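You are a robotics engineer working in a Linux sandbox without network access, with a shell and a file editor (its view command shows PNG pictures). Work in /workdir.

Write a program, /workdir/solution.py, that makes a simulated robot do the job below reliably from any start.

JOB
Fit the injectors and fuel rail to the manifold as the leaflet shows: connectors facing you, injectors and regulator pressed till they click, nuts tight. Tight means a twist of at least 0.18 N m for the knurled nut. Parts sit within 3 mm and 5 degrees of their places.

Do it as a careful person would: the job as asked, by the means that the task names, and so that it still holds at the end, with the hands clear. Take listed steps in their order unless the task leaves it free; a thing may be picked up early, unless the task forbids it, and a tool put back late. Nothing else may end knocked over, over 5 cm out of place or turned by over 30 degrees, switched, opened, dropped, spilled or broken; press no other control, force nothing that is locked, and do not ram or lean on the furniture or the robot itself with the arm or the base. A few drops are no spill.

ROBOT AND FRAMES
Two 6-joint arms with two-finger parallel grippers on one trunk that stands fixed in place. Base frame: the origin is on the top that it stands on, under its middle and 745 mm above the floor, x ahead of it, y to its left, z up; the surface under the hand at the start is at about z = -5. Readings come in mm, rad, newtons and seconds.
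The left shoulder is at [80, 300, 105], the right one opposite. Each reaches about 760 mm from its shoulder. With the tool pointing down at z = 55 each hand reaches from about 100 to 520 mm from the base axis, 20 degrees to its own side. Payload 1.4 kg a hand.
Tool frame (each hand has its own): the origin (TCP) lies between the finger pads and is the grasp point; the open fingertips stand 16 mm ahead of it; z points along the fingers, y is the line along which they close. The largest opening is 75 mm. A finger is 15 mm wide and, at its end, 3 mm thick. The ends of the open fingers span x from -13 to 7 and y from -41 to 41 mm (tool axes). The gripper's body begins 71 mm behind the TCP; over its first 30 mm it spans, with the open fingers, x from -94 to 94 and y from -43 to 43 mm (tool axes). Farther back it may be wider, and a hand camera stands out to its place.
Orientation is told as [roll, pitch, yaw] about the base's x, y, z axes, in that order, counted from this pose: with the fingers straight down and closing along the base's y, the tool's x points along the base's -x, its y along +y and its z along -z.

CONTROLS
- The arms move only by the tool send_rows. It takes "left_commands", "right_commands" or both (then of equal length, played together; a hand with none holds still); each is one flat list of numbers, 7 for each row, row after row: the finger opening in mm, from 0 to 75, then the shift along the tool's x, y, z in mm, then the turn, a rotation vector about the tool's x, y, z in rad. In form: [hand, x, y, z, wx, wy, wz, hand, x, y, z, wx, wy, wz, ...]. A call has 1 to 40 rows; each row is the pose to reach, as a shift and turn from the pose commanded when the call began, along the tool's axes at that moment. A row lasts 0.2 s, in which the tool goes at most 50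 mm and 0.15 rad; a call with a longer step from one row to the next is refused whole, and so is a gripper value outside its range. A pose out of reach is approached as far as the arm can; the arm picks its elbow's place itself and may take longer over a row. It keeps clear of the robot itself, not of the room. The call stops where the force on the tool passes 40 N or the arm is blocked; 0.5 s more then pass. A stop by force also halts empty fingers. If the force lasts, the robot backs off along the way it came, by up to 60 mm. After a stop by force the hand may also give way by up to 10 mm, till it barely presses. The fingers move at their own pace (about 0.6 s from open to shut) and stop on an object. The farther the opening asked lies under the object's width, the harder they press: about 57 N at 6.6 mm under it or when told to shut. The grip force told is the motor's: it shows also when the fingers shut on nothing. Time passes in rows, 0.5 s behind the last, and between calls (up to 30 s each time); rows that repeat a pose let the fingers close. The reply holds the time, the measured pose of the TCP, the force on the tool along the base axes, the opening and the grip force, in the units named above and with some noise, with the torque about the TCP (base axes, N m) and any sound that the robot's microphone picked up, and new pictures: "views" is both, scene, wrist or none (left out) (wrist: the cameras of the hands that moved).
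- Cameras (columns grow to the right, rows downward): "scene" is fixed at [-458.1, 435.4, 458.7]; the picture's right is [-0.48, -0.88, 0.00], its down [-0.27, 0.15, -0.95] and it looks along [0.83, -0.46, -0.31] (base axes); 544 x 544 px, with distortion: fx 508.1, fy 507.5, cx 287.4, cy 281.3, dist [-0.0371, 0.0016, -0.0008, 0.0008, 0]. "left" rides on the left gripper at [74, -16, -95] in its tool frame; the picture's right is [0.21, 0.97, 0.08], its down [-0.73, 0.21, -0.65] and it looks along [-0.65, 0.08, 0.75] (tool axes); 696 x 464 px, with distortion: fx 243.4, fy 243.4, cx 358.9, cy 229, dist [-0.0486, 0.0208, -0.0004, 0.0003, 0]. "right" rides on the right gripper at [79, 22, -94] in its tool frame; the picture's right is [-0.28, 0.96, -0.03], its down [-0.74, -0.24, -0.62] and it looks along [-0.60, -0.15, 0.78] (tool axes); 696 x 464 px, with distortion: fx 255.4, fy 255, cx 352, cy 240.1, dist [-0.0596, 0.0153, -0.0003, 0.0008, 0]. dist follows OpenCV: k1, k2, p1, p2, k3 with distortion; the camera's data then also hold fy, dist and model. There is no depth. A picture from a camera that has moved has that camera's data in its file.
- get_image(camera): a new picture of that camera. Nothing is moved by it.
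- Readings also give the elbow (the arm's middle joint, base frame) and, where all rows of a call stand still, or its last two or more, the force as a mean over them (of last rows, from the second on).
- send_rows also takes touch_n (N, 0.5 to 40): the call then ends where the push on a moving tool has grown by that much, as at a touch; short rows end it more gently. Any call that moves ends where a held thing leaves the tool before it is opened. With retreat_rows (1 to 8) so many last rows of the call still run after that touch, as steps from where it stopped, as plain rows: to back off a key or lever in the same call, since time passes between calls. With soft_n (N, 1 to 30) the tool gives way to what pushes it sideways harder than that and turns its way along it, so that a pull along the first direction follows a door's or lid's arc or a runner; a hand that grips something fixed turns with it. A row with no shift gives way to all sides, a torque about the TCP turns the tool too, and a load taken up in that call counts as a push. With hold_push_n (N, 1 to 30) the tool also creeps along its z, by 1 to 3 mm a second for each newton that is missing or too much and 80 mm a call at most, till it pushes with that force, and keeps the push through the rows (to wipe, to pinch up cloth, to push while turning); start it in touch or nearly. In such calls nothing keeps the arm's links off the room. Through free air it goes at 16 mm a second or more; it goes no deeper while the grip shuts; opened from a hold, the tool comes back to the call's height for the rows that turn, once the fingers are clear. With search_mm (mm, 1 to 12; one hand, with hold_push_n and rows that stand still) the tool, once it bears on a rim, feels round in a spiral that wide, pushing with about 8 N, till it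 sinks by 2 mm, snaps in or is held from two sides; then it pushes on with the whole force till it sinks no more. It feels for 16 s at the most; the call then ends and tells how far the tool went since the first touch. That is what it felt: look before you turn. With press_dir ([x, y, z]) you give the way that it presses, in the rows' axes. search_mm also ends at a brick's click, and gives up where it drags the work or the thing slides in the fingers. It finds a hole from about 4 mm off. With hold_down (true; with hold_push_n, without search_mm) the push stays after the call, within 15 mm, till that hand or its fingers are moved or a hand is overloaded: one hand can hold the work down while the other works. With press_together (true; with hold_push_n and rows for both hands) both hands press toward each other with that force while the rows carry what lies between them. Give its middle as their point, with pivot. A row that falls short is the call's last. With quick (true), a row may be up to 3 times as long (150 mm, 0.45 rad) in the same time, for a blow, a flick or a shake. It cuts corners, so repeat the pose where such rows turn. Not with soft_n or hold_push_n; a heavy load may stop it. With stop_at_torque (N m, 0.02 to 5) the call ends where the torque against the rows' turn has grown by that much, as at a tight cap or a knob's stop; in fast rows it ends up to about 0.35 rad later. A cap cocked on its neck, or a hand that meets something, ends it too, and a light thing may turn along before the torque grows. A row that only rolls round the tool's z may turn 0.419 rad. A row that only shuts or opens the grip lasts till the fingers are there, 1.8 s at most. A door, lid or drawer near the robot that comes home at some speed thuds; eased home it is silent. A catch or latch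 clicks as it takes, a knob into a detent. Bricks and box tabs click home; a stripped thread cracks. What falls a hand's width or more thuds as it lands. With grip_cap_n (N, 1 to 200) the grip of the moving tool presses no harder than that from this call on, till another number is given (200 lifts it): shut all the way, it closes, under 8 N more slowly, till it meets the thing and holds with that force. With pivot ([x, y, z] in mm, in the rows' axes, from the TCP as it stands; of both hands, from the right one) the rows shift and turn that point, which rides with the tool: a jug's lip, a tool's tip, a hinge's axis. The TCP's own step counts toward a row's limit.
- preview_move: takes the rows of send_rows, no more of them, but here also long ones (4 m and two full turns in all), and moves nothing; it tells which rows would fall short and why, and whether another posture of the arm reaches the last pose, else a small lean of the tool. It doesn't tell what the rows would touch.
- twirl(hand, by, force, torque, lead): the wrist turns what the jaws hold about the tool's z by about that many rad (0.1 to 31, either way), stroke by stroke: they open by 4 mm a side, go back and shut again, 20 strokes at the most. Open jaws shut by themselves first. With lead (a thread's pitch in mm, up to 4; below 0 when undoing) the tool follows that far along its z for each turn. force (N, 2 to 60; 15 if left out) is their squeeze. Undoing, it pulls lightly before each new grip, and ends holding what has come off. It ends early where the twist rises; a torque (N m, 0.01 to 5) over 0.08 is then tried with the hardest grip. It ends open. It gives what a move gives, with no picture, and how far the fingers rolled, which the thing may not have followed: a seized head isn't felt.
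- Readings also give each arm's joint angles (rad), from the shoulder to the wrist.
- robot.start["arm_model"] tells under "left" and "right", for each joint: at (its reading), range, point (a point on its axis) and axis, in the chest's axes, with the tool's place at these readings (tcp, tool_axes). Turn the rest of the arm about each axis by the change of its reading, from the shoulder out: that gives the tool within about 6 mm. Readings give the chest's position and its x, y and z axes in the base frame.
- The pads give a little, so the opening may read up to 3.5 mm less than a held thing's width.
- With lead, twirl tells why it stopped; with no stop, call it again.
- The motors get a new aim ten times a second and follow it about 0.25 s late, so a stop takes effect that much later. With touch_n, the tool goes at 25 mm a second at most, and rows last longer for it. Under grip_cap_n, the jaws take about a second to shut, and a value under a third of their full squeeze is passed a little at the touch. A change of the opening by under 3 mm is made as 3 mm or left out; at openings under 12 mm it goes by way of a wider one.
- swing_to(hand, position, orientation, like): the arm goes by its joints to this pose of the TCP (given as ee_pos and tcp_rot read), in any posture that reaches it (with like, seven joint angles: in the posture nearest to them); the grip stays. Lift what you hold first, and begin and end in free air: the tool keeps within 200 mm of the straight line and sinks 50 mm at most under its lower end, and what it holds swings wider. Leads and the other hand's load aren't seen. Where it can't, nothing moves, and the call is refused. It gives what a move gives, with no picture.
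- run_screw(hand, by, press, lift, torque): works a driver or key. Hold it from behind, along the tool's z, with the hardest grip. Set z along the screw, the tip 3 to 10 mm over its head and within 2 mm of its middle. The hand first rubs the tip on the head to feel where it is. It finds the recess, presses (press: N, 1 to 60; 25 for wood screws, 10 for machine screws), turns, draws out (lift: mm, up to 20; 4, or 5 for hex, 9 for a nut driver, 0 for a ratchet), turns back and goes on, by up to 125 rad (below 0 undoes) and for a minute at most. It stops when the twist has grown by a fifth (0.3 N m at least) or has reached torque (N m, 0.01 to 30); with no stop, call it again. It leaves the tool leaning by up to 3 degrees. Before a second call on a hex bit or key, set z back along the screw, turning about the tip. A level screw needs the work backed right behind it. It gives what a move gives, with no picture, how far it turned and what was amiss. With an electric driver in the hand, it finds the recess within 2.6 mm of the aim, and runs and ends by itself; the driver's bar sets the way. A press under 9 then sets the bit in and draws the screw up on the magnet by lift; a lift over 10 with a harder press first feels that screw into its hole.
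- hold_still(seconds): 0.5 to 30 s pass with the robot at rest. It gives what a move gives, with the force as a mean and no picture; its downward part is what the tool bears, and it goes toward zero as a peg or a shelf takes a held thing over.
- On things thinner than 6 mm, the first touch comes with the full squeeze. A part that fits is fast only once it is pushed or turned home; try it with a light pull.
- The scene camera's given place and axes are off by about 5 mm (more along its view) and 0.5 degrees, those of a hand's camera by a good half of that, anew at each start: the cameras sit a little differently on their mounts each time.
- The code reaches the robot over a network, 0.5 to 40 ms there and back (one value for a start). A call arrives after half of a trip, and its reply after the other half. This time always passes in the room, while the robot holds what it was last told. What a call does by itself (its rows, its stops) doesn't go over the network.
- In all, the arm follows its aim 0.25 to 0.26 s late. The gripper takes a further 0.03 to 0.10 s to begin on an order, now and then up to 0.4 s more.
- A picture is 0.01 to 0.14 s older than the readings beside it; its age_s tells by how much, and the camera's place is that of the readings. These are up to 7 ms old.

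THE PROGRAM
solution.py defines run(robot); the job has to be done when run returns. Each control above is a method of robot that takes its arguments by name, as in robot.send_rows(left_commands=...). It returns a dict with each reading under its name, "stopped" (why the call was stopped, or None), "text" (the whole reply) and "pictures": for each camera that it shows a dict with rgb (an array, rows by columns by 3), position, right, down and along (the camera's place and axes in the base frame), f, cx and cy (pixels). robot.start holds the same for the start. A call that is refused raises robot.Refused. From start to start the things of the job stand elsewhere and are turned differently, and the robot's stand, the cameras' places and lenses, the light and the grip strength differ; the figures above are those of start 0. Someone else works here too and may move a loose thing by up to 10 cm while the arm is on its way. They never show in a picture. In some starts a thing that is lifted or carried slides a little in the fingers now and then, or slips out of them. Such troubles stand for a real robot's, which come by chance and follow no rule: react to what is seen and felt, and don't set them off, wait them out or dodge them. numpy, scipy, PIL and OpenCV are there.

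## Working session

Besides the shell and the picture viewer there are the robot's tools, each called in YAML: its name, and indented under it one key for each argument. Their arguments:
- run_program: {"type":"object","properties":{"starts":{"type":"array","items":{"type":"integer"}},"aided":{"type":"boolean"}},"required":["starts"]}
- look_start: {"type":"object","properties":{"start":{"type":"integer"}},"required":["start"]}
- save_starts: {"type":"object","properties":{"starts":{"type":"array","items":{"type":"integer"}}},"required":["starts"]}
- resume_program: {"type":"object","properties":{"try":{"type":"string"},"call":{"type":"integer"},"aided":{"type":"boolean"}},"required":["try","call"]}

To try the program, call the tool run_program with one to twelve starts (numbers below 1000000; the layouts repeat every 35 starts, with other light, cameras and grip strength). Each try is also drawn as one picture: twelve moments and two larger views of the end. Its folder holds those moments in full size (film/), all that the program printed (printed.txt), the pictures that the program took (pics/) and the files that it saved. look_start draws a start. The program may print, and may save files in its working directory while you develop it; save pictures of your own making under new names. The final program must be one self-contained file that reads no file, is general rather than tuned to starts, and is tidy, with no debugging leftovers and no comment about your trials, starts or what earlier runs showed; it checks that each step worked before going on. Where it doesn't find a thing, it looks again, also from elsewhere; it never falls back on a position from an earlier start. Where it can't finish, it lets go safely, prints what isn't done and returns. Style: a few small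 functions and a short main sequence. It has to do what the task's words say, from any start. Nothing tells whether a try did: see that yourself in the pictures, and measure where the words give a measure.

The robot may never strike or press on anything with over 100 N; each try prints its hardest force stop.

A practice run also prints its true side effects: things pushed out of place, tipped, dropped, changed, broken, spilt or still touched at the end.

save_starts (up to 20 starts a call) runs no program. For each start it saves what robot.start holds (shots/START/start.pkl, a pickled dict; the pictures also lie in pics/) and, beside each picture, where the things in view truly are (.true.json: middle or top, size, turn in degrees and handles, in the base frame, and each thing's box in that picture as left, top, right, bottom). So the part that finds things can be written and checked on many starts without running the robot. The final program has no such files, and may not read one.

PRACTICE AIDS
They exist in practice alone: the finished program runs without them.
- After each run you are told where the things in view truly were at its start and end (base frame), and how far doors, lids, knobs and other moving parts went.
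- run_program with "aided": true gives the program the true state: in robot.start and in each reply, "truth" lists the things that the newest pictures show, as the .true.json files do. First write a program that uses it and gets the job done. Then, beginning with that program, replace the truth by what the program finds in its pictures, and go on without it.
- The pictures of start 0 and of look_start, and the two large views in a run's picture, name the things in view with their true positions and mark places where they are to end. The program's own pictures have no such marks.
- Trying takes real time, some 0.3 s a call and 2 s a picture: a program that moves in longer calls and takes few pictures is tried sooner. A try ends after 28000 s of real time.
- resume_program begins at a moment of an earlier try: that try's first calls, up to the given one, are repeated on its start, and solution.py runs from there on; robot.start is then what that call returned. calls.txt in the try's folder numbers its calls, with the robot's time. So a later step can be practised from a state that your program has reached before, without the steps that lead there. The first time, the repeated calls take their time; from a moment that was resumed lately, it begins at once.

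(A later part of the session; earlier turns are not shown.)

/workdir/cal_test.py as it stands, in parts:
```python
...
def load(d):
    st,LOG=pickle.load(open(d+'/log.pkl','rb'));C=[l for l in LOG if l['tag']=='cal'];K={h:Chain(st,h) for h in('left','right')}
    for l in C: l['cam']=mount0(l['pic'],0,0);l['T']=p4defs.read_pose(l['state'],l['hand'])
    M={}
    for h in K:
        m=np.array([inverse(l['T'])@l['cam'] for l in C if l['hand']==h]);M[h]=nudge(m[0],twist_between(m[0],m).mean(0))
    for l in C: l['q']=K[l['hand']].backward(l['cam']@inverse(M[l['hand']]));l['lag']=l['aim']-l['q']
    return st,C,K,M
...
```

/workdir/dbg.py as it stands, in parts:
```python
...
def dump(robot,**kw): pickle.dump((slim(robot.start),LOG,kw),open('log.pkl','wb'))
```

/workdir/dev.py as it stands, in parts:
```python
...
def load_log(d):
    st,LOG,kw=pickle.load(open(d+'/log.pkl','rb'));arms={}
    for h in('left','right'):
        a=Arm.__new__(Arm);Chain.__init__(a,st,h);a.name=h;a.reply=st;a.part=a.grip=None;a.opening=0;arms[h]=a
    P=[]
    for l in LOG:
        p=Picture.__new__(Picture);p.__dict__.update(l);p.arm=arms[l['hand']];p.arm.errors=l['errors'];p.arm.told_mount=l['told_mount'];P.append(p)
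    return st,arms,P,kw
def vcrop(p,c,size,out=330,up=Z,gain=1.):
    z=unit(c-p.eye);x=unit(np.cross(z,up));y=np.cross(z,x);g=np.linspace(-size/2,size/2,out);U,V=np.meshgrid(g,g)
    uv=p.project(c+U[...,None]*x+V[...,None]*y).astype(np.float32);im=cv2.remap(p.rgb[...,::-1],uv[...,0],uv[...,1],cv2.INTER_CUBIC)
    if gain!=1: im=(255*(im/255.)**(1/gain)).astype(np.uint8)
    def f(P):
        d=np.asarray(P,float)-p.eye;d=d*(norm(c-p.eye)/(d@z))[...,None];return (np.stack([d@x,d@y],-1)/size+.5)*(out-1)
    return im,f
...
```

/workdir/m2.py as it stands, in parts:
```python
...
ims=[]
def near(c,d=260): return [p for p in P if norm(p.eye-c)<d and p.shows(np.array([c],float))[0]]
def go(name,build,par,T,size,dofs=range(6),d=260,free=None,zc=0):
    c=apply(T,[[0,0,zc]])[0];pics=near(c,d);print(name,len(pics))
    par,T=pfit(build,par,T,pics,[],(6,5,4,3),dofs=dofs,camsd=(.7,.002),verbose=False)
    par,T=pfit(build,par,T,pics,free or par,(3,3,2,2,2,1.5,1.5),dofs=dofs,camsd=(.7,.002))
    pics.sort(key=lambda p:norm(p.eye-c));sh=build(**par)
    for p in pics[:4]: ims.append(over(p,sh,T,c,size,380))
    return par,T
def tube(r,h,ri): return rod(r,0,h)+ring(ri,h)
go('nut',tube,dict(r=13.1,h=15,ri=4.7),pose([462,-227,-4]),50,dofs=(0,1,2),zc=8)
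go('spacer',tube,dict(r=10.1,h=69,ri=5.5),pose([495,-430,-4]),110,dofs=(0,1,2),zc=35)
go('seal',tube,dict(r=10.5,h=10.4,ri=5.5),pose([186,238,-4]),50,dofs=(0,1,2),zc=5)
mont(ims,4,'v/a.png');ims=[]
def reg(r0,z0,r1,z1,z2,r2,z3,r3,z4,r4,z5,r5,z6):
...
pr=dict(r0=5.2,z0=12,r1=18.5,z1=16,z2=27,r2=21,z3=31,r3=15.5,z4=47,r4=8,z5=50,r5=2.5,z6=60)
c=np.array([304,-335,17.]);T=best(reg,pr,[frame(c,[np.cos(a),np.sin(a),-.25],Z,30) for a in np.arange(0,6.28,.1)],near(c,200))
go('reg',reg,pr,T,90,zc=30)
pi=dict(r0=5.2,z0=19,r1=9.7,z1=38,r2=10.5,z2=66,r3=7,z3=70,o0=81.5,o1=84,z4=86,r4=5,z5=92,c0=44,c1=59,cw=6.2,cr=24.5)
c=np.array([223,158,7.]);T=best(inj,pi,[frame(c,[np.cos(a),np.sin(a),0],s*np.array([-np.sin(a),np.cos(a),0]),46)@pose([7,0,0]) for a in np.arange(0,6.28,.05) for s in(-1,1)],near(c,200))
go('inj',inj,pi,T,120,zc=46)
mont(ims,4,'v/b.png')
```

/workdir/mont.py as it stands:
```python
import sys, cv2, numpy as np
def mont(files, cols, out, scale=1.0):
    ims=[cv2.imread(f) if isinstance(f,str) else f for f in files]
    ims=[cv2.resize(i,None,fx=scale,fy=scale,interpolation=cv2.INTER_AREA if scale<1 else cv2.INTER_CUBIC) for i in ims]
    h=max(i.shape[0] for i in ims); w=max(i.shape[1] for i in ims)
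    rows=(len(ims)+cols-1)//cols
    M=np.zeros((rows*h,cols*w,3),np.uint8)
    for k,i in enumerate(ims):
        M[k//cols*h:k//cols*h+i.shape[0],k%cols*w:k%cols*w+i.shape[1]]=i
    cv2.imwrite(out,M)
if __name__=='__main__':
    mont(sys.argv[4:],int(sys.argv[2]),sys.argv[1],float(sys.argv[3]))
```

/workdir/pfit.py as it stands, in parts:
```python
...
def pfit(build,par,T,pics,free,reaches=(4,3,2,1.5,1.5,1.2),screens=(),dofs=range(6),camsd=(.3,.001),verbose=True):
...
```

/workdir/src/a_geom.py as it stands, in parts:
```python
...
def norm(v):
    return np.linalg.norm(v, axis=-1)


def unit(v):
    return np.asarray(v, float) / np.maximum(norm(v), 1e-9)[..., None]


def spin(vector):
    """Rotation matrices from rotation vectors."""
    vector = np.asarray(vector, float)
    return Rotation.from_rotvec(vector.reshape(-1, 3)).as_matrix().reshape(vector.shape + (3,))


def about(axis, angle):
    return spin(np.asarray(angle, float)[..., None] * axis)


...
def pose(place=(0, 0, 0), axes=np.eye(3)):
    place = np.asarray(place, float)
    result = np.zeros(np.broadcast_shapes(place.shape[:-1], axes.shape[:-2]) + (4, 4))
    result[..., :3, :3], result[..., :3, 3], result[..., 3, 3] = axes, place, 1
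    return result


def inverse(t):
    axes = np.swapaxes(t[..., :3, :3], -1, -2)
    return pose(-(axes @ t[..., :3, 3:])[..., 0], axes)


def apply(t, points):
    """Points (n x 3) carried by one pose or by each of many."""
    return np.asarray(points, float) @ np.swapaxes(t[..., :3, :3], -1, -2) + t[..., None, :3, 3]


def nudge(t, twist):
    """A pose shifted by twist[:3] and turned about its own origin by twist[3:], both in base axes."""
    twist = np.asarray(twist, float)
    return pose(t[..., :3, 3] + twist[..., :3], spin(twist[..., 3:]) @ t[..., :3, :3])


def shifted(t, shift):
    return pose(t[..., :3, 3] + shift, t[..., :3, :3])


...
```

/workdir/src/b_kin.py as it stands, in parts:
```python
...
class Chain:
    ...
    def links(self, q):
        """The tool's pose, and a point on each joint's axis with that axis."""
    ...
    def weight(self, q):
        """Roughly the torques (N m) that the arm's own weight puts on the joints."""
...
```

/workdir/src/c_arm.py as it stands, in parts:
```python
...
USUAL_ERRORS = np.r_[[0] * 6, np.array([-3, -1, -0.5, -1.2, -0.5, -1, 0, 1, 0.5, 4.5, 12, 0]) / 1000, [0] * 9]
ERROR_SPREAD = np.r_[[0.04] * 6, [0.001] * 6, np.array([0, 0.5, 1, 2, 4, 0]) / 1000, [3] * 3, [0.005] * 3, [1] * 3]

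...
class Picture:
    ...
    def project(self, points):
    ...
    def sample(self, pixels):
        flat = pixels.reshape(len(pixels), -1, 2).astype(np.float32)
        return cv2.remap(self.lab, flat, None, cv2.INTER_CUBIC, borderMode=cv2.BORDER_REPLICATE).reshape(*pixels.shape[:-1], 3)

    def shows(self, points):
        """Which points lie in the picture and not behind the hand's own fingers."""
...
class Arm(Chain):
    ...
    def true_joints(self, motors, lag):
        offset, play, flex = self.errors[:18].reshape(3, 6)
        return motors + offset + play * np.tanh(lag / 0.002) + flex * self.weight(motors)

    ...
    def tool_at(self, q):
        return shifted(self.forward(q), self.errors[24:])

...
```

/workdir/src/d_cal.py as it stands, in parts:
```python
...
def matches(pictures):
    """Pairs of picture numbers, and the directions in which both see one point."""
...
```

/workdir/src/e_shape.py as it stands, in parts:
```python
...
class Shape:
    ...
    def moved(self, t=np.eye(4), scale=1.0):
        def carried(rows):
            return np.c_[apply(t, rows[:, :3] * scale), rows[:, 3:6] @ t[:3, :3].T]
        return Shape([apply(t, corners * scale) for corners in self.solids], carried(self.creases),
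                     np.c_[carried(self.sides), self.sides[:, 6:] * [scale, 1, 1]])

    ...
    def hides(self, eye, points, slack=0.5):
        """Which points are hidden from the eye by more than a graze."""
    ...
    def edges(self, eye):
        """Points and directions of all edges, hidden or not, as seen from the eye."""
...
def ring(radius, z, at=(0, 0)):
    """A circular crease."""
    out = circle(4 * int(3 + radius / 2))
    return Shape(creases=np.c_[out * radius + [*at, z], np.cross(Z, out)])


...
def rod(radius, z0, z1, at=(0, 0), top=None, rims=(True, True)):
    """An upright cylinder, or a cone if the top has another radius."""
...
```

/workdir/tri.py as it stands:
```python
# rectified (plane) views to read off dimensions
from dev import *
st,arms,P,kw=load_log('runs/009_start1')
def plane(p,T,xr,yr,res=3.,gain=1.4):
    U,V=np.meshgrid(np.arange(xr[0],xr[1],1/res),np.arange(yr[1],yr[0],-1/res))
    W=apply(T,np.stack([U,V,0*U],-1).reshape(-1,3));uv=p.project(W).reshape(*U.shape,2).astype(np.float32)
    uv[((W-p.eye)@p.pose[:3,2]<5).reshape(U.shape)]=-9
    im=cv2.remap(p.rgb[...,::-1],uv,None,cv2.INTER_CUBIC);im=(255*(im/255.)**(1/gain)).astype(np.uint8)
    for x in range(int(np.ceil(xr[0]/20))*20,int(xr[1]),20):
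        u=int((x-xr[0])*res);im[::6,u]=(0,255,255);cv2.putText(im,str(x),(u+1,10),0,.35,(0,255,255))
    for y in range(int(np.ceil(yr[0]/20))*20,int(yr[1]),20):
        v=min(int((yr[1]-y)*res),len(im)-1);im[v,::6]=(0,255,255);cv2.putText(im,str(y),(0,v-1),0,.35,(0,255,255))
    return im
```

View /workdir/v/a.png

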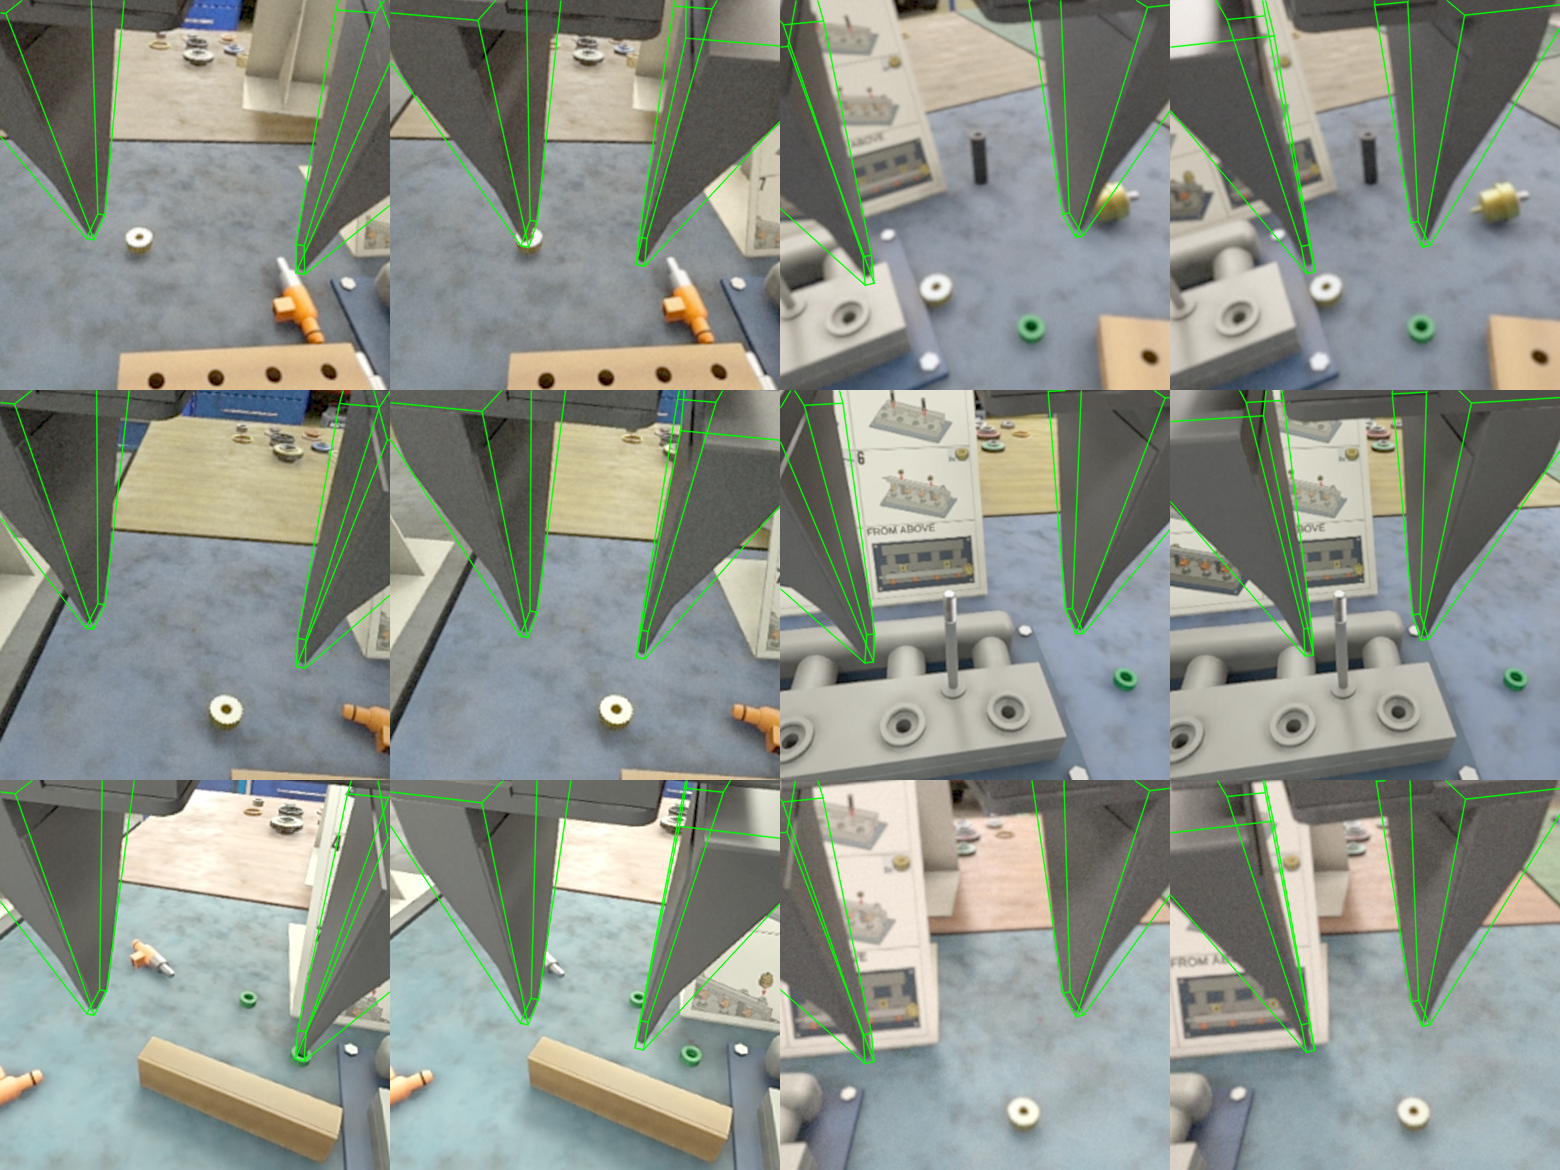

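```bash
cd /workdir && cat > k1.py <<'EOF'
from dev import *
st,arms,P,kw=load_log('runs/009_start1');arms=list(arms.values())
P=[p for p in P if p.tag not in('seal',)]
if os.path.exists('v/m009.pkl'): i,j,a,b=pickle.load(open('v/m009.pkl','rb'))
else: i,j,a,b=matches(P);pickle.dump((i,j,a,b),open('v/m009.pkl','wb'))
sel=np.random.default_rng(0).permutation(len(i))[:12000];i,j,a,b=i[sel],j[sel],a[sel],b[sel]
motors, lags = np.array([p.motors for p in P]), np.array([p.lag for p in P])
def go(name,extra,basesd=3):
    sd=np.r_[ERROR_SPREAD[:24],[basesd]*3,extra];act=np.flatnonzero(sd>0);n=len(act)
    def poses(x):
        out=np.zeros((len(P),4,4))
        for arm,part in zip(arms,x.reshape(2,-1)):
            e=np.zeros(len(sd));e[act]=part*sd[act];arm.errors=USUAL_ERRORS+e[:27];own=[p.arm is arm for p in P];e=e[27:]
            q=arm.true_joints(motors[own],lags[own]);q=q+e[6:12]*(q-q.mean(0))+e[16:22]*np.sin(q)+e[22:28]*np.cos(q);T,pts,tr=arm.links(q)
            d=e[2]*unit(pts[:,2]-pts[:,1])+e[3]*unit(pts[:,3]-pts[:,2])+e[4]*unit(pts[:,4]-pts[:,3])+e[5]*tr[:,1]
            T=shifted(T,d)
            for k,jn in enumerate((1,2,3,4)):
                ax=unit(np.cross(tr[:,jn],tr[:,jn-1] if jn in(1,4) else Z+0*tr[:,1]));R=spin(ax*e[12+k]);T=pose(pts[:,jn]+(R@(T[:,:3,3]-pts[:,jn])[...,None])[...,0],R@T[:,:3,:3])
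            B=pose(arm.base)@pose(arm.errors[24:],spin([e[0],e[1],0]))@pose(-arm.base)
            out[own]=B@T@arm.mount
        return out
    def miss(x):
        T=poses(x);bl=T[j,:3,3]-T[i,:3,3];u=np.einsum("nab,nb->na",T[i,:3,:3],a);v=np.einsum("nab,nb->na",T[j,:3,:3],b);ac=np.cross(bl,u)
        return 250*(ac*v).sum(1)/np.hypot(norm(ac),norm(np.cross(bl,v)))
    def res(x,s): m=miss(x)/s;return np.r_[np.sign(m)*s*np.sqrt(np.log1p(m*m))/2,x]
    x=np.zeros(2*n)
    for s in(10,2,.6): r=least_squares(res,x,args=(s,),method='lm',ftol=1e-4);x=r.x
    print(name,'median %.3f cost %.1f'%(np.median(abs(miss(x))),r.cost));e=x.reshape(2,-1)*sd[act]
    print('   base',e[:,22:25].ravel(),'extra',(e[:,25:]*np.where(sd[act][25:]<.5,1000,1)).ravel())
z=np.zeros(28)
def ex(**k):
    e=z.copy()
    for s,v in k.items(): e[dict(tilt=slice(0,2),ln=slice(2,6),gain=slice(6,12),skew=slice(12,16),ecc=slice(16,28))[s]]=v
    return e
go('plain',ex());go('tilt',ex(tilt=.01));go('len',ex(ln=2));go('gain',ex(gain=.01));go('skew',ex(skew=.005));go('ecc',ex(ecc=.005))
EOF
time python k1.py
```

```text
plain median 0.344 cost 435.1
   base [-0.68  1.83  0.67  0.68 -1.83 -0.67] extra []
tilt median 0.332 cost 425.1
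   base [-0.67  1.78  0.62  0.67 -1.78 -0.62] extra [-4.44 -0.69  0.28  0.7 ]
len median 0.341 cost 430.3
   base [-0.67  1.61  1.13  0.67 -1.61 -1.13] extra [-0.09  0.08  1.01  0.67  0.26  0.34  0.37 -0.76]
gain median 0.338 cost 430.0
   base [-0.68  1.24  0.39  0.68 -1.24 -0.39] extra [-0.77 -5.62 -3.55 -1.89 -1.02  0.3   0.17 -1.96 -2.23  0.05  0.83  0.57]
skew median 0.345 cost 428.2
   base [-0.68  1.53  0.7   0.68 -1.53 -0.7 ] extra [ 3.23  1.55  0.85  0.29  2.31 -2.33 -1.22 -0.59]
ecc median 0.328 cost 424.7
   base [-0.68  1.24  0.33  0.68 -1.24 -0.33] extra [-1.55 -4.19  1.01 -2.89 -1.78  0.73 -0.96  0.18  2.97 -1.46  1.77 -0.49 -0.39 -1.63  0.52  0.72 -3.62  0.87 -1.44 -1.08  2.65  0.13  1.11 -0.72]
real	1m24.776s
user	2m32.474s
sys	0m1.862s
```

```bash
cd /workdir && sed -i 's/\[3\] \* 3, \[0.005\] \* 3, \[1\] \* 3\]/[3] * 3, [0.005] * 3, [3] * 3]/' src/c_arm.py && python - <<'EOF'
s=open('m2.py').read()
s=s.replace("ims=[]\ndef near","ims=[]\nF=pose([-1,1.5,4.5],about(Z,np.radians(-1.3)))\ndef near")
s=s.replace("pose([462,-227,-4])","F@pose([462,-227,-4])").replace("pose([495,-430,-4])","F@pose([495,-430,-4])").replace("pose([186,238,-4])","F@pose([186,238,-4])")
s=s.replace("c=np.array([304,-335,17.])","c=apply(F,[[304,-335,16.]])[0]").replace("c=np.array([223,158,7.])","c=apply(F,[[223,158,6.]])[0]")
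open('m2.py','w').write(s)
EOF
time python m2.py
```

```text
nut 8
rms 0.32 n 682 [ 454.87 -236.67    1.22] [ 0.   0.  -1.3] 
 r=13.28(0.05), h=12.77(0.18), ri=4.81(0.04)
spacer 5
rms 0.24 n 436 [ 482.67 -441.16    1.59] [ 0.   0.  -1.3] 
 r=9.79(0.05), h=67.98(0.41), ri=5.48(0.06)
seal 5
rms 0.26 n 334 [191.25 235.44   0.52] [ 0.   0.  -1.3] 
 r=10.40(0.05), h=9.41(0.10), ri=5.39(0.06)
[0.27 0.24 0.23 0.23 0.22]
reg 8
rms 0.36 n 1716 [ 273.51 -320.19   27.95] [114.55 -60.99  95.96] 
 r0=5.17(0.06), z0=12.16(0.11), r1=18.93(0.05), z1=16.12(0.10), z2=26.99(0.11), r2=20.94(0.06), z3=31.47(0.12), r3=15.51(0.08), z4=47.23(0.17), r4=9.10(1.78), z5=50.54(0.97), r5=2.58(0.08), z6=60.85(0.21)
[0.31 0.3  0.26 0.26 0.24]
inj 13
rms 0.27 n 2974 [183.81 136.45   9.81] [-75.15  59.05 -57.83] 
 r0=5.05(0.03), z0=19.14(0.09), r1=9.82(0.03), z1=38.47(0.11), r2=10.36(0.03), z2=65.73(0.15), r3=6.21(0.02), z3=71.27(0.22), o0=81.39(0.18), o1=83.76(0.18), z4=87.34(0.26), r4=4.54(0.05), z5=90.74(0.20), c0=43.59(0.14), c1=58.80(0.16), cw=6.35(0.07), cr=24.47(0.07)
real	0m6.700s
user	0m6.748s
sys	0m0.148s
```

```bash
cd /workdir && python -c "
from mont import mont
import cv2,numpy as np
a=cv2.imread('v/a.png');b=cv2.imread('v/b.png');cv2.imwrite('v/a.png',cv2.resize(np.vstack([a,b]),None,fx=.75,fy=.75,interpolation=cv2.INTER_AREA))"
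```

```text
(no output)
```

View /workdir/v/a.png

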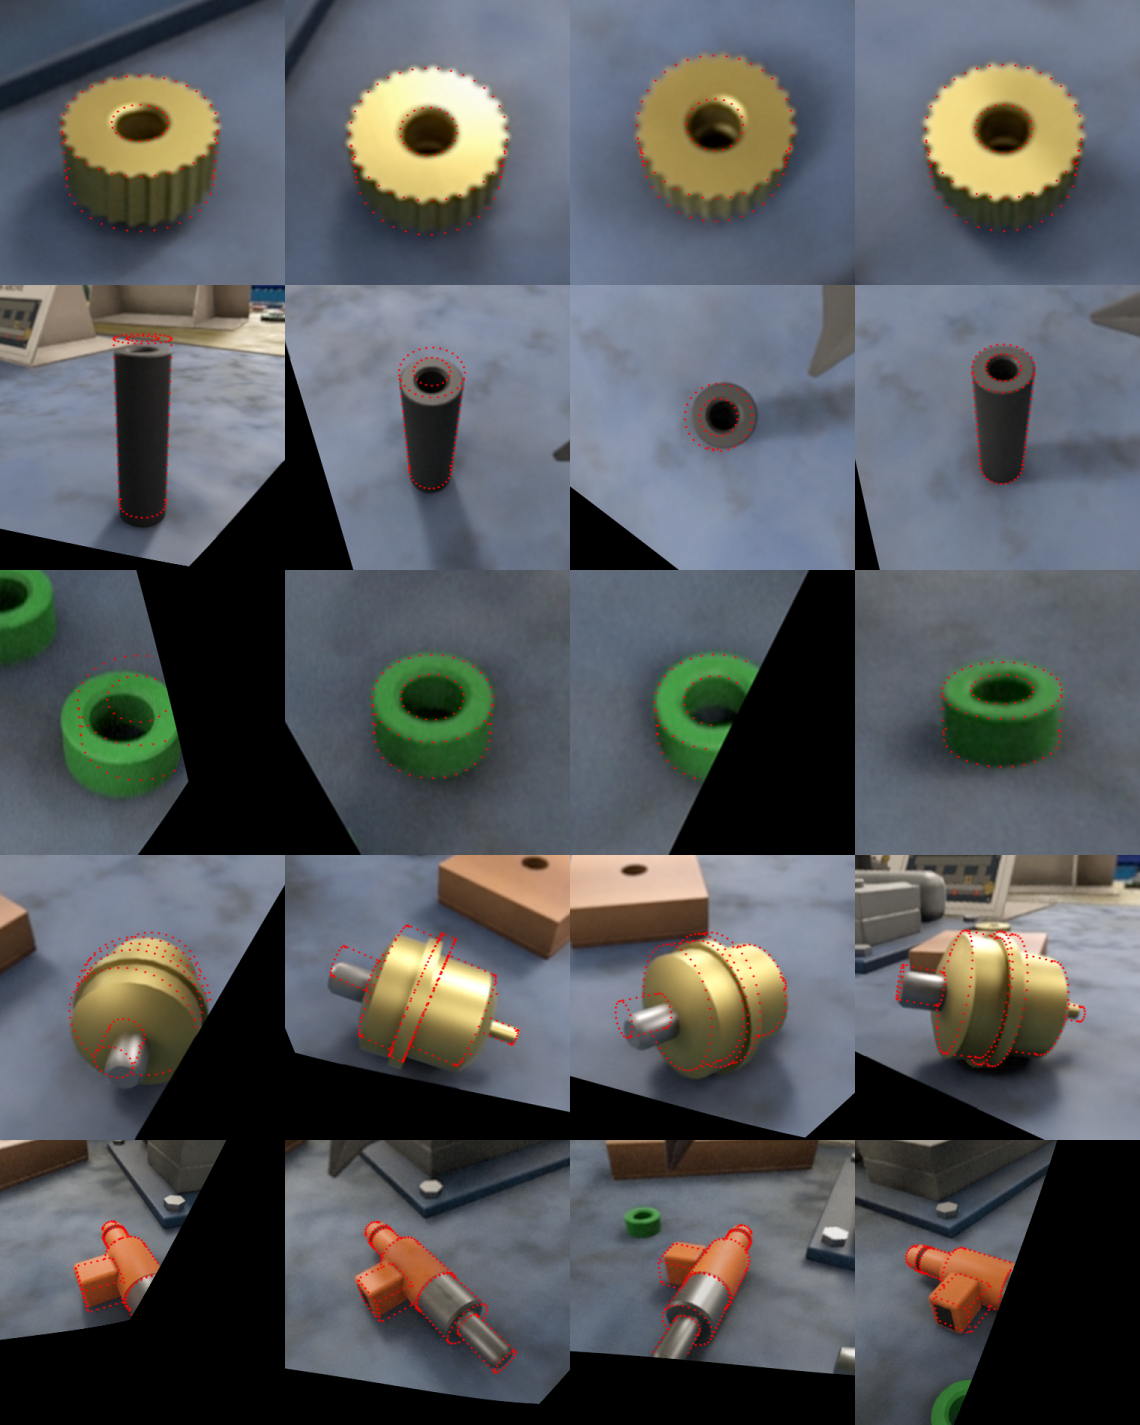

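```bash
cd /workdir && cat > t1.py <<'EOF'
import json,glob,numpy as np
def truth(s):
    out=[]
    for f in sorted(glob.glob(f'/workdir/shots/{s}/pics/*.true.json')):
        for t in json.load(open(f))['things']:
            if not any(u['name']==t['name'] and u['centre']==t['centre'] for u in out): out.append(t)
    return out
if __name__=='__main__':
  for s in range(25):
    T=truth(s);g=lambda n:[t for t in T if t['name']==n]
    f=lambda n:'x'.join('%d'%v for v in g(n)[0]['size']) if g(n) else '-'
    print(s,f('fuel rail'),f('orange injector'),f('rail spacer'),f('knurled nut'),f('injector seal'),f('pressure regulator'),f('injector stand'),f('regulator stand'),'tilts nut',[t['tilt'] for t in g('knurled nut')],'seal',set(t['tilt'] for t in g('injector seal')),'sp',set(t['tilt'] for t in g('rail spacer')),'reg',[t['tilt'] for t in g('pressure regulator')],'rail',[t['tilt'] for t in g('fuel rail')],'inj',[t['tilt'] for t in g('orange injector')])
EOF
python t1.py
```

```text
0 347x55x49 21x36x93 20x20x69 27x27x16 21x21x11 42x42x61 179x42x29 63x63x21 tilts nut [0, 0] seal {0} sp {0} reg [104] rail [0] inj [90, 90, 90, 90]
1 344x54x49 21x35x92 20x20x69 27x27x16 21x21x10 42x42x60 177x42x29 63x63x21 tilts nut [0] seal {0} sp {0} reg [104] rail [0] inj [90, 90, 90, 90]
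2 342x54x49 21x35x92 20x20x68 27x27x16 21x21x10 41x41x60 176x41x29 - tilts nut [0, 0] seal {0} sp {0} reg [104] rail [0] inj [90, 90, 90, 105]
3 318x50x45 19x33x85 18x18x64 25x25x14 19x19x10 - 164x38x27 - tilts nut [0, 0] seal {0} sp {0} reg [] rail [4] inj [90, 90, 90, 90]
4 310x49x44 19x32x83 18x18x62 24x24x14 19x19x9 38x38x54 160x38x26 56x56x19 tilts nut [0] seal {0} sp {0} reg [104] rail [0] inj [90, 90, 90, 90]
5 355x56x51 21x37x95 20x20x71 28x28x16 21x21x11 43x43x62 183x43x30 64x64x21 tilts nut [0, 0] seal {0} sp {0} reg [104] rail [0] inj [90, 90, 90]
6 339x53x48 21x35x91 19x19x68 26x26x15 21x21x10 41x41x60 174x41x29 62x62x21 tilts nut [0, 0] seal {0} sp {0} reg [104] rail [0] inj [90, 90, 92, 90]
7 312x49x44 19x32x83 18x18x62 24x24x14 19x19x9 38x38x55 161x38x26 57x57x19 tilts nut [0, 0] seal {0} sp {0} reg [104] rail [0] inj [90, 90, 90, 6]
8 348x55x50 21x36x93 20x20x70 27x27x16 21x21x11 42x42x61 179x42x30 63x63x21 tilts nut [0, 0] seal {0} sp {0} reg [104] rail [0] inj [90, 2]
9 307x48x44 19x32x82 18x18x61 24x24x14 19x19x9 37x37x54 158x37x26 56x56x19 tilts nut [0] seal {0} sp {0} reg [104] rail [0] inj [90, 90, 90, 90]
10 355x56x50 21x37x95 20x20x71 28x28x16 21x21x11 43x43x62 183x43x30 64x64x21 tilts nut [0, 0] seal {0} sp {0} reg [104] rail [0] inj [90, 90, 90, 90]
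11 343x54x49 21x35x92 20x20x69 27x27x16 21x21x10 42x42x60 177x42x29 62x62x21 tilts nut [0, 0] seal {0} sp {0} reg [104] rail [0] inj [90, 90, 90, 90]
12 336x53x48 20x35x90 19x19x67 26x26x15 20x20x10 41x41x59 173x41x29 61x61x20 tilts nut [0] seal {0} sp {0} reg [104] rail [0] inj [90, 90, 90, 90]
13 356x56x51 22x37x95 20x20x71 28x28x16 22x22x11 43x43x63 183x43x30 65x65x22 tilts nut [0, 0] seal {0} sp {0} reg [104] rail [0] inj [79, 90, 90, 90]
14 318x50x45 19x33x85 18x18x64 25x25x14 19x19x10 39x39x56 164x39x27 58x58x19 tilts nut [0, 0] seal {0} sp {0} reg [104] rail [0] inj [90, 90, 90, 90]
15 321x51x46 19x33x86 18x18x64 25x25x15 19x19x10 39x39x56 166x39x27 58x58x19 tilts nut [0, 0] seal {0} sp {0} reg [104] rail [0] inj [25, 90, 90, 90]
16 354x56x50 21x36x95 20x20x71 28x28x16 21x21x11 43x43x62 182x43x30 64x64x21 tilts nut [0, 0] seal {0} sp {0} reg [106] rail [0] inj [90, 90, 90, 90]
17 325x51x46 20x33x87 19x19x65 25x25x15 20x20x10 39x39x57 167x39x28 - tilts nut [0] seal {0} sp {0} reg [104] rail [0] inj [90, 90, 90]
18 328x52x47 20x34x88 19x19x66 26x26x15 20x20x10 40x40x58 169x40x28 60x60x20 tilts nut [0, 0] seal {0} sp {0} reg [104] rail [0] inj [90, 90, 90, 90]
19 354x56x50 21x36x95 20x20x71 28x28x16 21x21x11 43x43x62 182x43x30 64x64x21 tilts nut [0, 0] seal {0} sp {0} reg [104] rail [0] inj [90, 90, 90, 91]
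20 343x54x49 21x35x92 20x20x69 27x27x16 21x21x10 - 177x42x29 62x62x21 tilts nut [0] seal {0} sp {0} reg [] rail [0] inj [90, 90, 90, 90]
21 307x48x44 19x32x82 18x18x61 24x24x14 19x19x9 37x37x54 158x37x26 56x56x19 tilts nut [0, 0] seal {0} sp {0} reg [104] rail [0] inj [90, 90, 90, 90]
22 337x53x48 20x35x90 19x19x67 26x26x15 20x20x10 41x41x59 174x41x29 61x61x20 tilts nut [0] seal {0} sp {0} reg [104] rail [0] inj [90, 9, 90]
23 339x53x48 21x35x91 20x20x68 26x26x15 21x21x10 41x41x60 175x41x29 62x62x21 tilts nut [0] seal {0} sp {0} reg [104] rail [0] inj [90, 90, 90, 90]
24 323x51x46 20x33x86 19x19x65 25x25x15 20x20x10 - 166x39x27 59x59x20 tilts nut [0, 0] seal {0} sp {0} reg [] rail [0] inj [90, 90, 90, 90]
```

```bash
cd /workdir && mv src/g_fit.py oldfit.py && sed -i '1i from dev import *' oldfit.py && sed -i 's/^from dev import \*/from oldfit import */' pfit.py && cat > src/g_fit.py <<'EOF'


# ---------------------------------------------------------------- fitting shapes to pictures

def leeway(t, shift, turn, about_point=None, axes=np.eye(3)):
    """Twists (columns) by which a pose may be off: shifts along the given axes and turns about them."""
    lever = t[:3, 3] - (t[:3, 3] if about_point is None else about_point)
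    turns = axes * turn
    twists = np.block([[axes * shift, np.cross(turns.T, lever).T], [np.zeros((3, 3)), turns], [np.zeros((1, 6))]])
    return twists[:, twists.any(0)]


def outline(shape, t, picture, screens=()):
    """The edges that a picture should show of a shape: points, pixels, normals and weights."""
    eye = apply(inverse(t), [picture.eye])[0]
    points, ways = shape.edges(eye)
    world = apply(t, points)
    shown = np.flatnonzero(picture.shows(world))
    shown = shown[~shape.hides(eye, points[shown])]
    for screen in screens:
        shown = shown[~screen.hides(picture.eye, world[shown])]
    pixels = picture.project(world[shown])
    along = picture.project(world[shown] + 0.2 * ways[shown] @ t[:3, :3].T) - pixels
    return world[shown], pixels, unit(along[:, ::-1] * [1, -1]), np.minimum(1, 5 * norm(along))


def edge_peaks(picture, pixels, normals, steps):
    """At each step along each normal: how clear an edge lies there, and exactly where."""
    across = pixels[:, None] + np.r_[steps[0] - 1, steps[0] - 0.5, steps, steps[-1] + 0.5, steps[-1] + 1][:, None] * normals[:, None]
    a, b = (picture.sample(across + side * normals[:, None, ::-1] * [1, -1]) for side in (-0.8, 0.8))
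    change = norm((a + b)[:, 2:] - (a + b)[:, :-2]) / 2
    before, peak, after = change[:, :-2], change[:, 1:-1], change[:, 2:]
    clear = np.maximum(peak - 0.6 * norm(a - b)[:, 2:-2], 0) * (peak > before) * (peak >= after)
    exact = steps + np.clip((after - before) / (4 * np.maximum(2 * peak - before - after, 1e-6)), -0.25, 0.25)
    return clear ** 2 / (clear ** 2 + 2.5 ** 2) * (0.6 + 0.4 * clear / (clear + 10)), exact


def edge_pass(shape, t, pictures, twists, screens, guesses, reach, blurs):
    """Moves guesses (multiples of the twists) to where edges agree. Returns the best, its support and its firmness."""
    steps, rows = np.arange(-2 * int(reach), 2 * int(reach) + 1) / 2, []
    for picture in pictures:
        points, pixels, normals, weights = outline(shape, t, picture, screens)
        if len(points) > 8:
            slope = ((picture.project(points[:, None] + 0.1 * np.eye(3)) - pixels[:, None]) * normals[:, None]).sum(-1) / 0.1
            lever = points - t[:3, 3]
            rows.append((np.c_[slope, np.cross(lever, slope), (lever * slope).sum(1)] @ twists,
                         weights / np.sqrt(1 + weights.sum() / 40), *edge_peaks(picture, pixels, normals, steps)))
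    if not rows:
        return guesses[0], 0.0, np.eye(twists.shape[1])
    slopes, weights, clear, exact = map(np.concatenate, zip(*rows))
    size, lines, centre = twists.shape[1], np.arange(len(slopes)), guesses[0]
    squares = (slopes[:, :, None] * slopes[:, None]).reshape(len(slopes), -1)
    for blur in blurs:
        kernel = np.exp(-((steps[:, None] - steps) / blur) ** 2 / 2)
        found = clear @ kernel
        target = (clear * exact) @ kernel / (found + 1e-6)
        found[:, [0, -1]] = 0
        for _ in range(4):
            index = np.clip(np.rint(2 * ((guesses - centre) @ slopes.T - steps[0])), 0, len(steps) - 1).astype(int)
            near = found[lines, index]
            trust = weights * near / (near + 0.3) / (0.25 + 0.25 * blur ** 2)
            firmness = (trust @ squares).reshape(-1, size, size) + np.eye(size)
            guesses = centre + np.linalg.solve(firmness, ((trust * target[lines, index]) @ slopes - centre)[..., None])[..., 0]
        support = np.minimum(near, 1) @ weights
        order = np.argsort(0.3 * (guesses ** 2).sum(1) - support)[:len(guesses) // 2 + 1]
        guesses = guesses[order]
    return guesses[0], support[order[0]] / weights.sum(), firmness[order[0]]


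def fit(shape, t, pictures, twists, screens=(), tries=80, reach=9):
    """The pose near t at which a shape's edges lie best on those in the pictures, its support (0 to 1) and its scale.

    A seventh row of the twists lets the scale change.
    """
    x = np.zeros(twists.shape[1])
    passes = [(tries, reach, np.geomspace(reach / 3, 0.9, 6)), (tries // 8, 4, (1.3, 1.0, 0.8)), (0, 3, (0.8, 0.7))]
    for count, reach, blurs in passes[tries == 0:]:
        guesses = x + np.random.default_rng(0).normal(size=(count + 1, len(x))) * (np.arange(count + 1) > 0)[:, None] * (1 if count == tries else 0.2)
        change = twists @ x
        x, support, _ = edge_pass(shape.moved(scale=1 + change[6]) if change[6] else shape, nudge(t, change[:6]), pictures,
                                  twists, screens, guesses, reach, blurs)
    change = twists @ x
    return nudge(t, change[:6]), support, 1 + change[6]
EOF
python - <<'EOF'
s=open('m2.py').read()
s=s.replace("par,T=pfit(build,par,T,pics,[],(6,5,4,3),dofs=dofs,camsd=(.7,.002),verbose=False)","pics.sort(key=lambda p:norm(p.eye-c));pics=pics[:8];t0=time.time();T,sup,_=fit(build(**par),T,pics,leeway(T,3,.1*(len(dofs)>3),c));print('support',sup,time.time()-t0)")
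s=s.replace("go('nut',tube,dict(r=13.1,h=15,ri=4.7)","go('nut',lambda r,h,ri,z0:rod(r,z0,h)+ring(ri,h)+rod(8,0,3.,rims=(0,0)),dict(r=13.1,h=15.6,ri=4.7,z0=3.1)")
s=s.replace("mont(ims,4,'v/a.png');ims=[]","").replace("mont(ims,4,'v/b.png')","mont(ims,5,'v/a.png')").replace("pics[:4]","pics[:3]").replace("size,380","size,300")
open('m2.py','w').write(s)
EOF
time python m2.py
```

```text
nut 8
support 0.4286046743768749 0.14175748825073242
rms 0.30 n 665 [ 454.85 -236.7    -0.92] [ 0.   0.  -1.3] 
 r=13.31(0.05), h=14.81(1.40), ri=4.63(0.04), z0=3.92(1.40)
spacer 5
support 0.31619017611019146 0.038080692291259766
rms 0.22 n 472 [ 482.02 -442.     -0.48] [ 0.   0.  -1.3] 
 r=9.71(0.04), h=68.50(0.28), ri=5.47(0.04)
seal 5
support 0.3745785243837422 0.03403878211975098
rms 0.26 n 342 [191.56 236.1   -0.26] [ 0.   0.  -1.3] 
 r=10.46(0.05), h=9.39(0.10), ri=5.36(0.05)
[0.25 0.24 0.24 0.24 0.24]
reg 8
support 0.24278933415602202 0.08348703384399414
rms 0.30 n 1714 [ 269.64 -322.43   26.68] [119.59 -40.61  93.85] 
 r0=5.19(0.03), z0=12.19(0.11), r1=18.79(0.05), z1=16.27(0.09), z2=25.78(0.10), r2=20.76(0.05), z3=30.20(0.11), r3=16.54(0.05), z4=46.88(0.14), r4=6.93(1.96), z5=48.59(0.44), r5=2.55(0.05), z6=61.13(0.19)
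[0.32 0.3  0.27 0.26 0.25]
inj 13
support 0.19061331909906892 0.06772232055664062
rms 0.29 n 1842 [183.91 137.21  10.08] [-73.98  60.38 -56.53] 
 r0=4.84(0.05), z0=19.45(0.12), r1=9.92(0.05), z1=38.56(0.15), r2=10.40(0.04), z2=65.97(0.24), r3=6.23(0.03), z3=71.65(0.30), o0=81.72(0.28), o1=84.13(0.28), z4=87.50(0.38), r4=4.61(0.06), z5=91.07(0.31), c0=45.37(0.19), c1=60.23(0.23), cw=6.28(0.07), cr=24.28(0.09)
real	0m6.437s
user	0m6.700s
sys	0m0.167s
```

View /workdir/v/a.png

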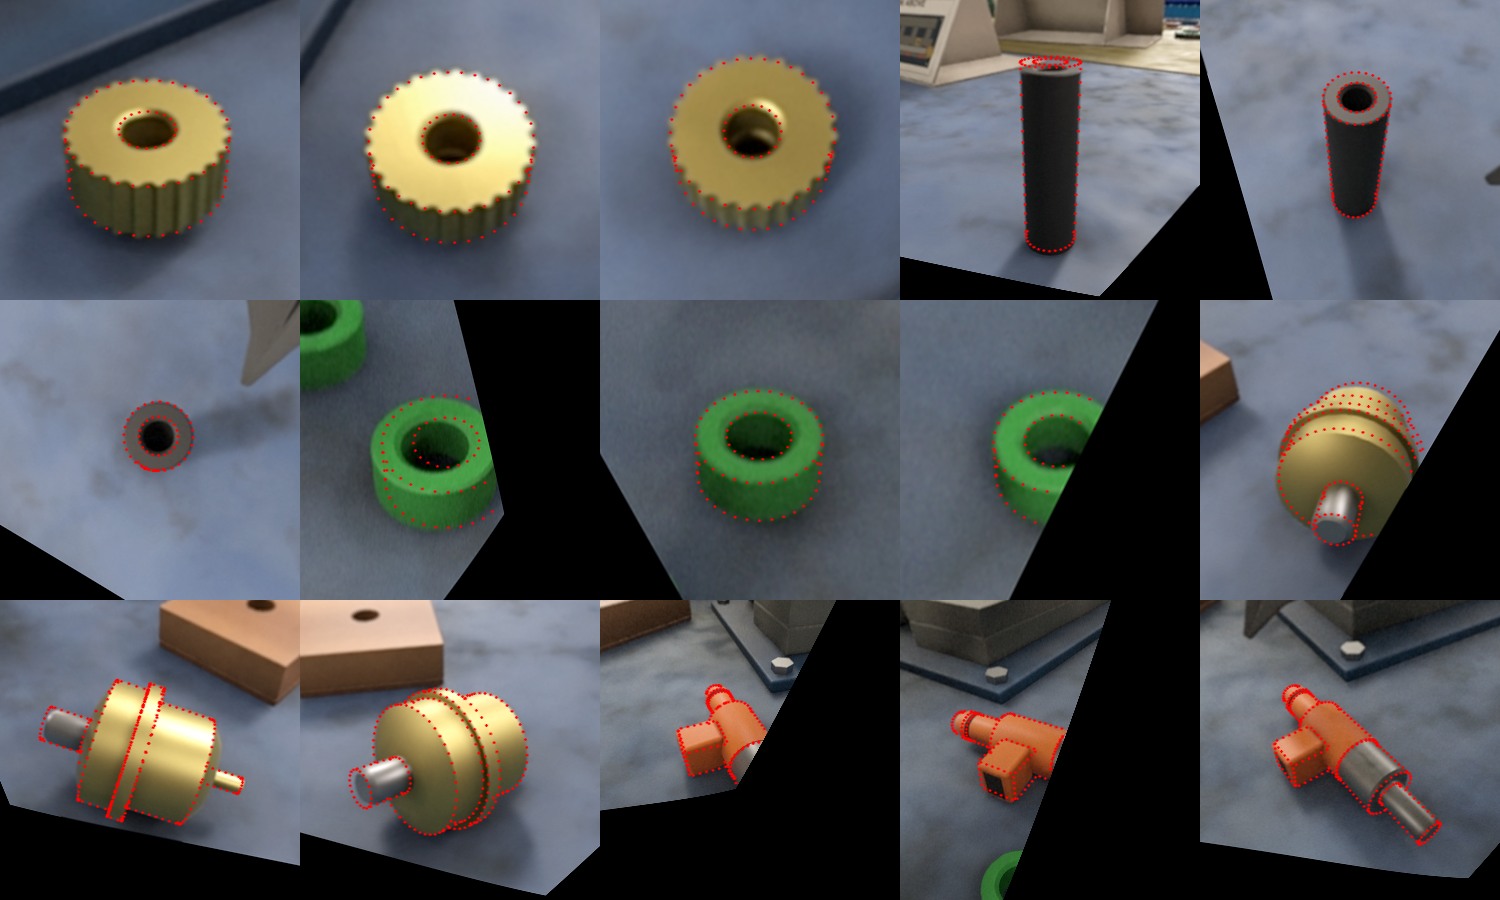

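```bash
cd /workdir && cat > k2.py <<'EOF'
from dev import *
st,arms,P,kw=load_log('runs/009_start1');arms=list(arms.values())
P=[p for p in P if p.tag not in('seal',)]
i,j,a,b=pickle.load(open('v/m009.pkl','rb'))
sel=np.random.default_rng(0).permutation(len(i))[:14000];i,j,a,b=i[sel],j[sel],a[sel],b[sel]
motors, lags = np.array([p.motors for p in P]), np.array([p.lag for p in P])
def parts(arm,q):
    T,pts,tr=arm.links(q);w=arm.weight(q)
    wx=(np.cross(T[:,:3,0],-Z)[:,None]*tr).sum(-1)
    return w,wx
def go(name,sds,show=False):
    sd=np.r_[ERROR_SPREAD,sds];act=np.flatnonzero(sd>0);n=len(act)
    def poses(x):
        out=np.zeros((len(P),4,4))
        for arm,part in zip(arms,x.reshape(2,-1)):
            e=np.zeros(len(sd));e[act]=part*sd[act];arm.errors=USUAL_ERRORS+e[:27];own=[p.arm is arm for p in P];e=e[27:].reshape(-1,6)
            q=arm.true_joints(motors[own],lags[own]);w,wx=parts(arm,motors[own]);w2=w-.12*wx*(np.arange(6)>2)
            q=q+e[0]*np.tanh(w2/.05)+e[1]*wx+e[2]*lags[own]/.008
            out[own]=arm.tool_at(q)@arm.mount
        return out
    def miss(x):
        T=poses(x);bl=T[j,:3,3]-T[i,:3,3];u=np.einsum("nab,nb->na",T[i,:3,:3],a);v=np.einsum("nab,nb->na",T[j,:3,:3],b);ac=np.cross(bl,u)
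        return 250*(ac*v).sum(1)/np.hypot(norm(ac),norm(np.cross(bl,v)))
    def res(x,s): m=miss(x)/s;return np.r_[np.sign(m)*s*np.sqrt(np.log1p(m*m))/2,x]
    x=np.zeros(2*n)
    for s in(10,2,.8): r=least_squares(res,x,args=(s,),method='lm',ftol=1e-4);x=r.x
    m=abs(miss(x));cl=np.array([p.tag!='cal' for p in P]);cl=cl[i]|cl[j]
    print(name,'median %.3f close %.3f 90%% %.2f cost %.1f'%(np.median(m),np.median(m[cl]),np.percentile(m[cl],90),r.cost));e=x.reshape(2,-1)*sd[act]
    print('   play',(USUAL_ERRORS[6:12]+e[:,6:12]).ravel()*1000,'\n   extra',(e[:,25:]*1000).ravel())
    if show:
        for k,p in enumerate(P):
            mm=m[(i==k)|(j==k)]
            if len(mm)>20 and np.median(mm)>.7: print(k,p.tag,p.hand,len(mm),'%.2f'%np.median(mm),p.motors,p.lag*1000)
z=np.zeros(6);o=np.ones(6)*.003
go('plain',np.r_[z,z,z],True);go('gsign',np.r_[o,z,z]);go('wx',np.r_[z,o,z]);go('lag',np.r_[z,z,o]);go('all',np.r_[o,o,o],True)
EOF
time python k2.py; sed -n 1,12p runs/009_start1/calls.txt; python - <<'EOF'
import json,glob
f=sorted(glob.glob('/workdir/runs/009_start1/pics/*.json'));print(len(f));print(open(f[40]).read()[:900])
EOF
```

```text
plain median 0.346 close 0.350 90% 1.33 cost 707.3
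   play [-2.93 -0.64 -0.49 -0.93 -0.02 -1.36 -2.91 -1.15 -0.22 -0.28 -0.62 -1.41] 
   extra []
46 inj right 35 0.80 [ 1.09 -0.01  2.2   0.34  1.63 -1.75] [ 5.36 10.73  1.98 -0.08  8.87 -1.34]
64 stud right 392 1.18 [ 0.9  -0.1   2.33 -0.12  2.95  1.54] [ 3.25 11.   -3.02 12.05 10.99  4.97]
71 inj left 76 0.79 [0.64 0.02 2.07 1.4  1.85 1.83] [-2.94  7.12  5.64 -7.81 -2.17 -4.97]
gsign median 0.319 close 0.321 90% 1.26 cost 680.2
   play [-2.78 -0.57 -0.52 -0.5  -0.08 -1.25 -2.88 -0.98 -0.37 -0.19 -0.62 -1.44] 
   extra [ 0.    1.35 -0.02  0.82  0.98  0.59  0.   -0.94  0.01  1.81  2.28  0.53]
wx median 0.342 close 0.349 90% 1.30 cost 701.5
   play [-2.97 -0.79 -0.55 -0.91 -0.03 -1.44 -2.95 -1.1  -0.35 -0.33 -0.62 -1.4 ] 
   extra [ 0.    0.17  0.48  0.44  2.12 -1.71  0.    1.15 -2.72  0.87 -1.17 -0.09]
lag median 0.339 close 0.346 90% 1.32 cost 701.6
   play [-2.49 -0.28 -1.03 -1.25  0.35 -1.1  -2.58 -1.02 -0.15 -0.47 -0.77 -0.64] 
   extra [-0.58 -0.39  0.52  0.41 -0.48 -0.14 -0.54 -0.25 -0.09  0.22  0.14 -1.17]
all median 0.313 close 0.315 90% 1.21 cost 671.6
   play [-2.65 -0.32 -0.87 -0.79  0.27 -1.02 -2.82 -0.79 -0.47 -0.16 -0.69 -0.21] 
   extra [ 0.    1.   -0.02  0.78  0.91  0.34  0.    0.21  1.05 -0.24  1.57 -1.44 -0.25 -0.41  0.3   0.29 -0.44 -0.25  0.   -1.24  0.01  1.61  2.48  0.23  0.    0.24 -1.35  0.47 -1.12 -0.25 -0.14 -0.18 -0.03
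 -0.15  0.09 -1.82]
25 cal right 228 0.77 [ 0.13 -0.18  2.    1.35  2.26 -1.86] [ 10.31  15.39 -13.65  -0.2   -8.33   5.88]
46 inj right 35 0.80 [ 1.09 -0.01  2.2   0.34  1.63 -1.75] [ 5.36 10.73  1.98 -0.08  8.87 -1.34]
64 stud right 392 1.04 [ 0.9  -0.1   2.33 -0.12  2.95  1.54] [ 3.25 11.   -3.02 12.05 10.99  4.97]
71 inj left 76 0.74 [0.64 0.02 2.07 1.4  1.85 1.83] [-2.94  7.12  5.64 -7.81 -2.17 -4.97]
1 1.4 s send_rows
2 2.1 s swing_to
3 3.8 s send_rows
4 5.2 s send_rows
5 5.9 s swing_to
6 7.7 s send_rows
7 11.0 s send_rows
8 11.0 s get_image
9 12.8 s send_rows
10 12.8 s get_image
11 15.6 s send_rows
12 15.6 s get_image
91
{"position": [398.5, -263.9, 122.0], "right": [-0.504, 0.761, -0.4085], "down": [0.2565, 0.5835, 0.7705], "along": [0.8247, 0.2835, -0.4893], "f": 259.9, "cx": 352.1, "cy": 242.5, "fy": 259.7, "dist": [-0.0343, 0.0105, -0.0002, -0.0006, 0], "model": "radial", "age_s": 0.049}
real	0m16.562s
user	0m19.484s
sys	0m0.256s
```

```bash
cd /workdir && cat > m4.py <<'EOF'
from tri import *
F=pose([-1,1.5,4],about(Z,np.radians(-1.3)))
R=F@pose([248,-72,20],about(Z,np.radians(10)))
ims=[]
for tag,y in(('railR',-140),('railM',-60),('railL',130)):
    for p in [p for p in P if p.tag==tag][:4]: ims.append(vcrop(p,apply(R,[[0,y,0]])[0],150,380,gain=1.3)[0])
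mont(ims,4,'v/a.png')
sc=[]
for k,p in enumerate(P):
    W=apply(R,[[0,y,0] for y in range(-170,171,20)]);s=p.shows(W)
    sc.append((s*(-(unit(W-p.eye)@Z))**4/norm(W-p.eye)*250).mean())
o=np.argsort(sc)[::-1][:4];print(o)
mont([plane(P[k],R@pose([0,0,5],about(Z,-np.pi/2)),(-190,190),(-45,45),3.5) for k in o],1,'v/b.png')
EOF
python m4.py
```

```text
[30 58  0 16]
```

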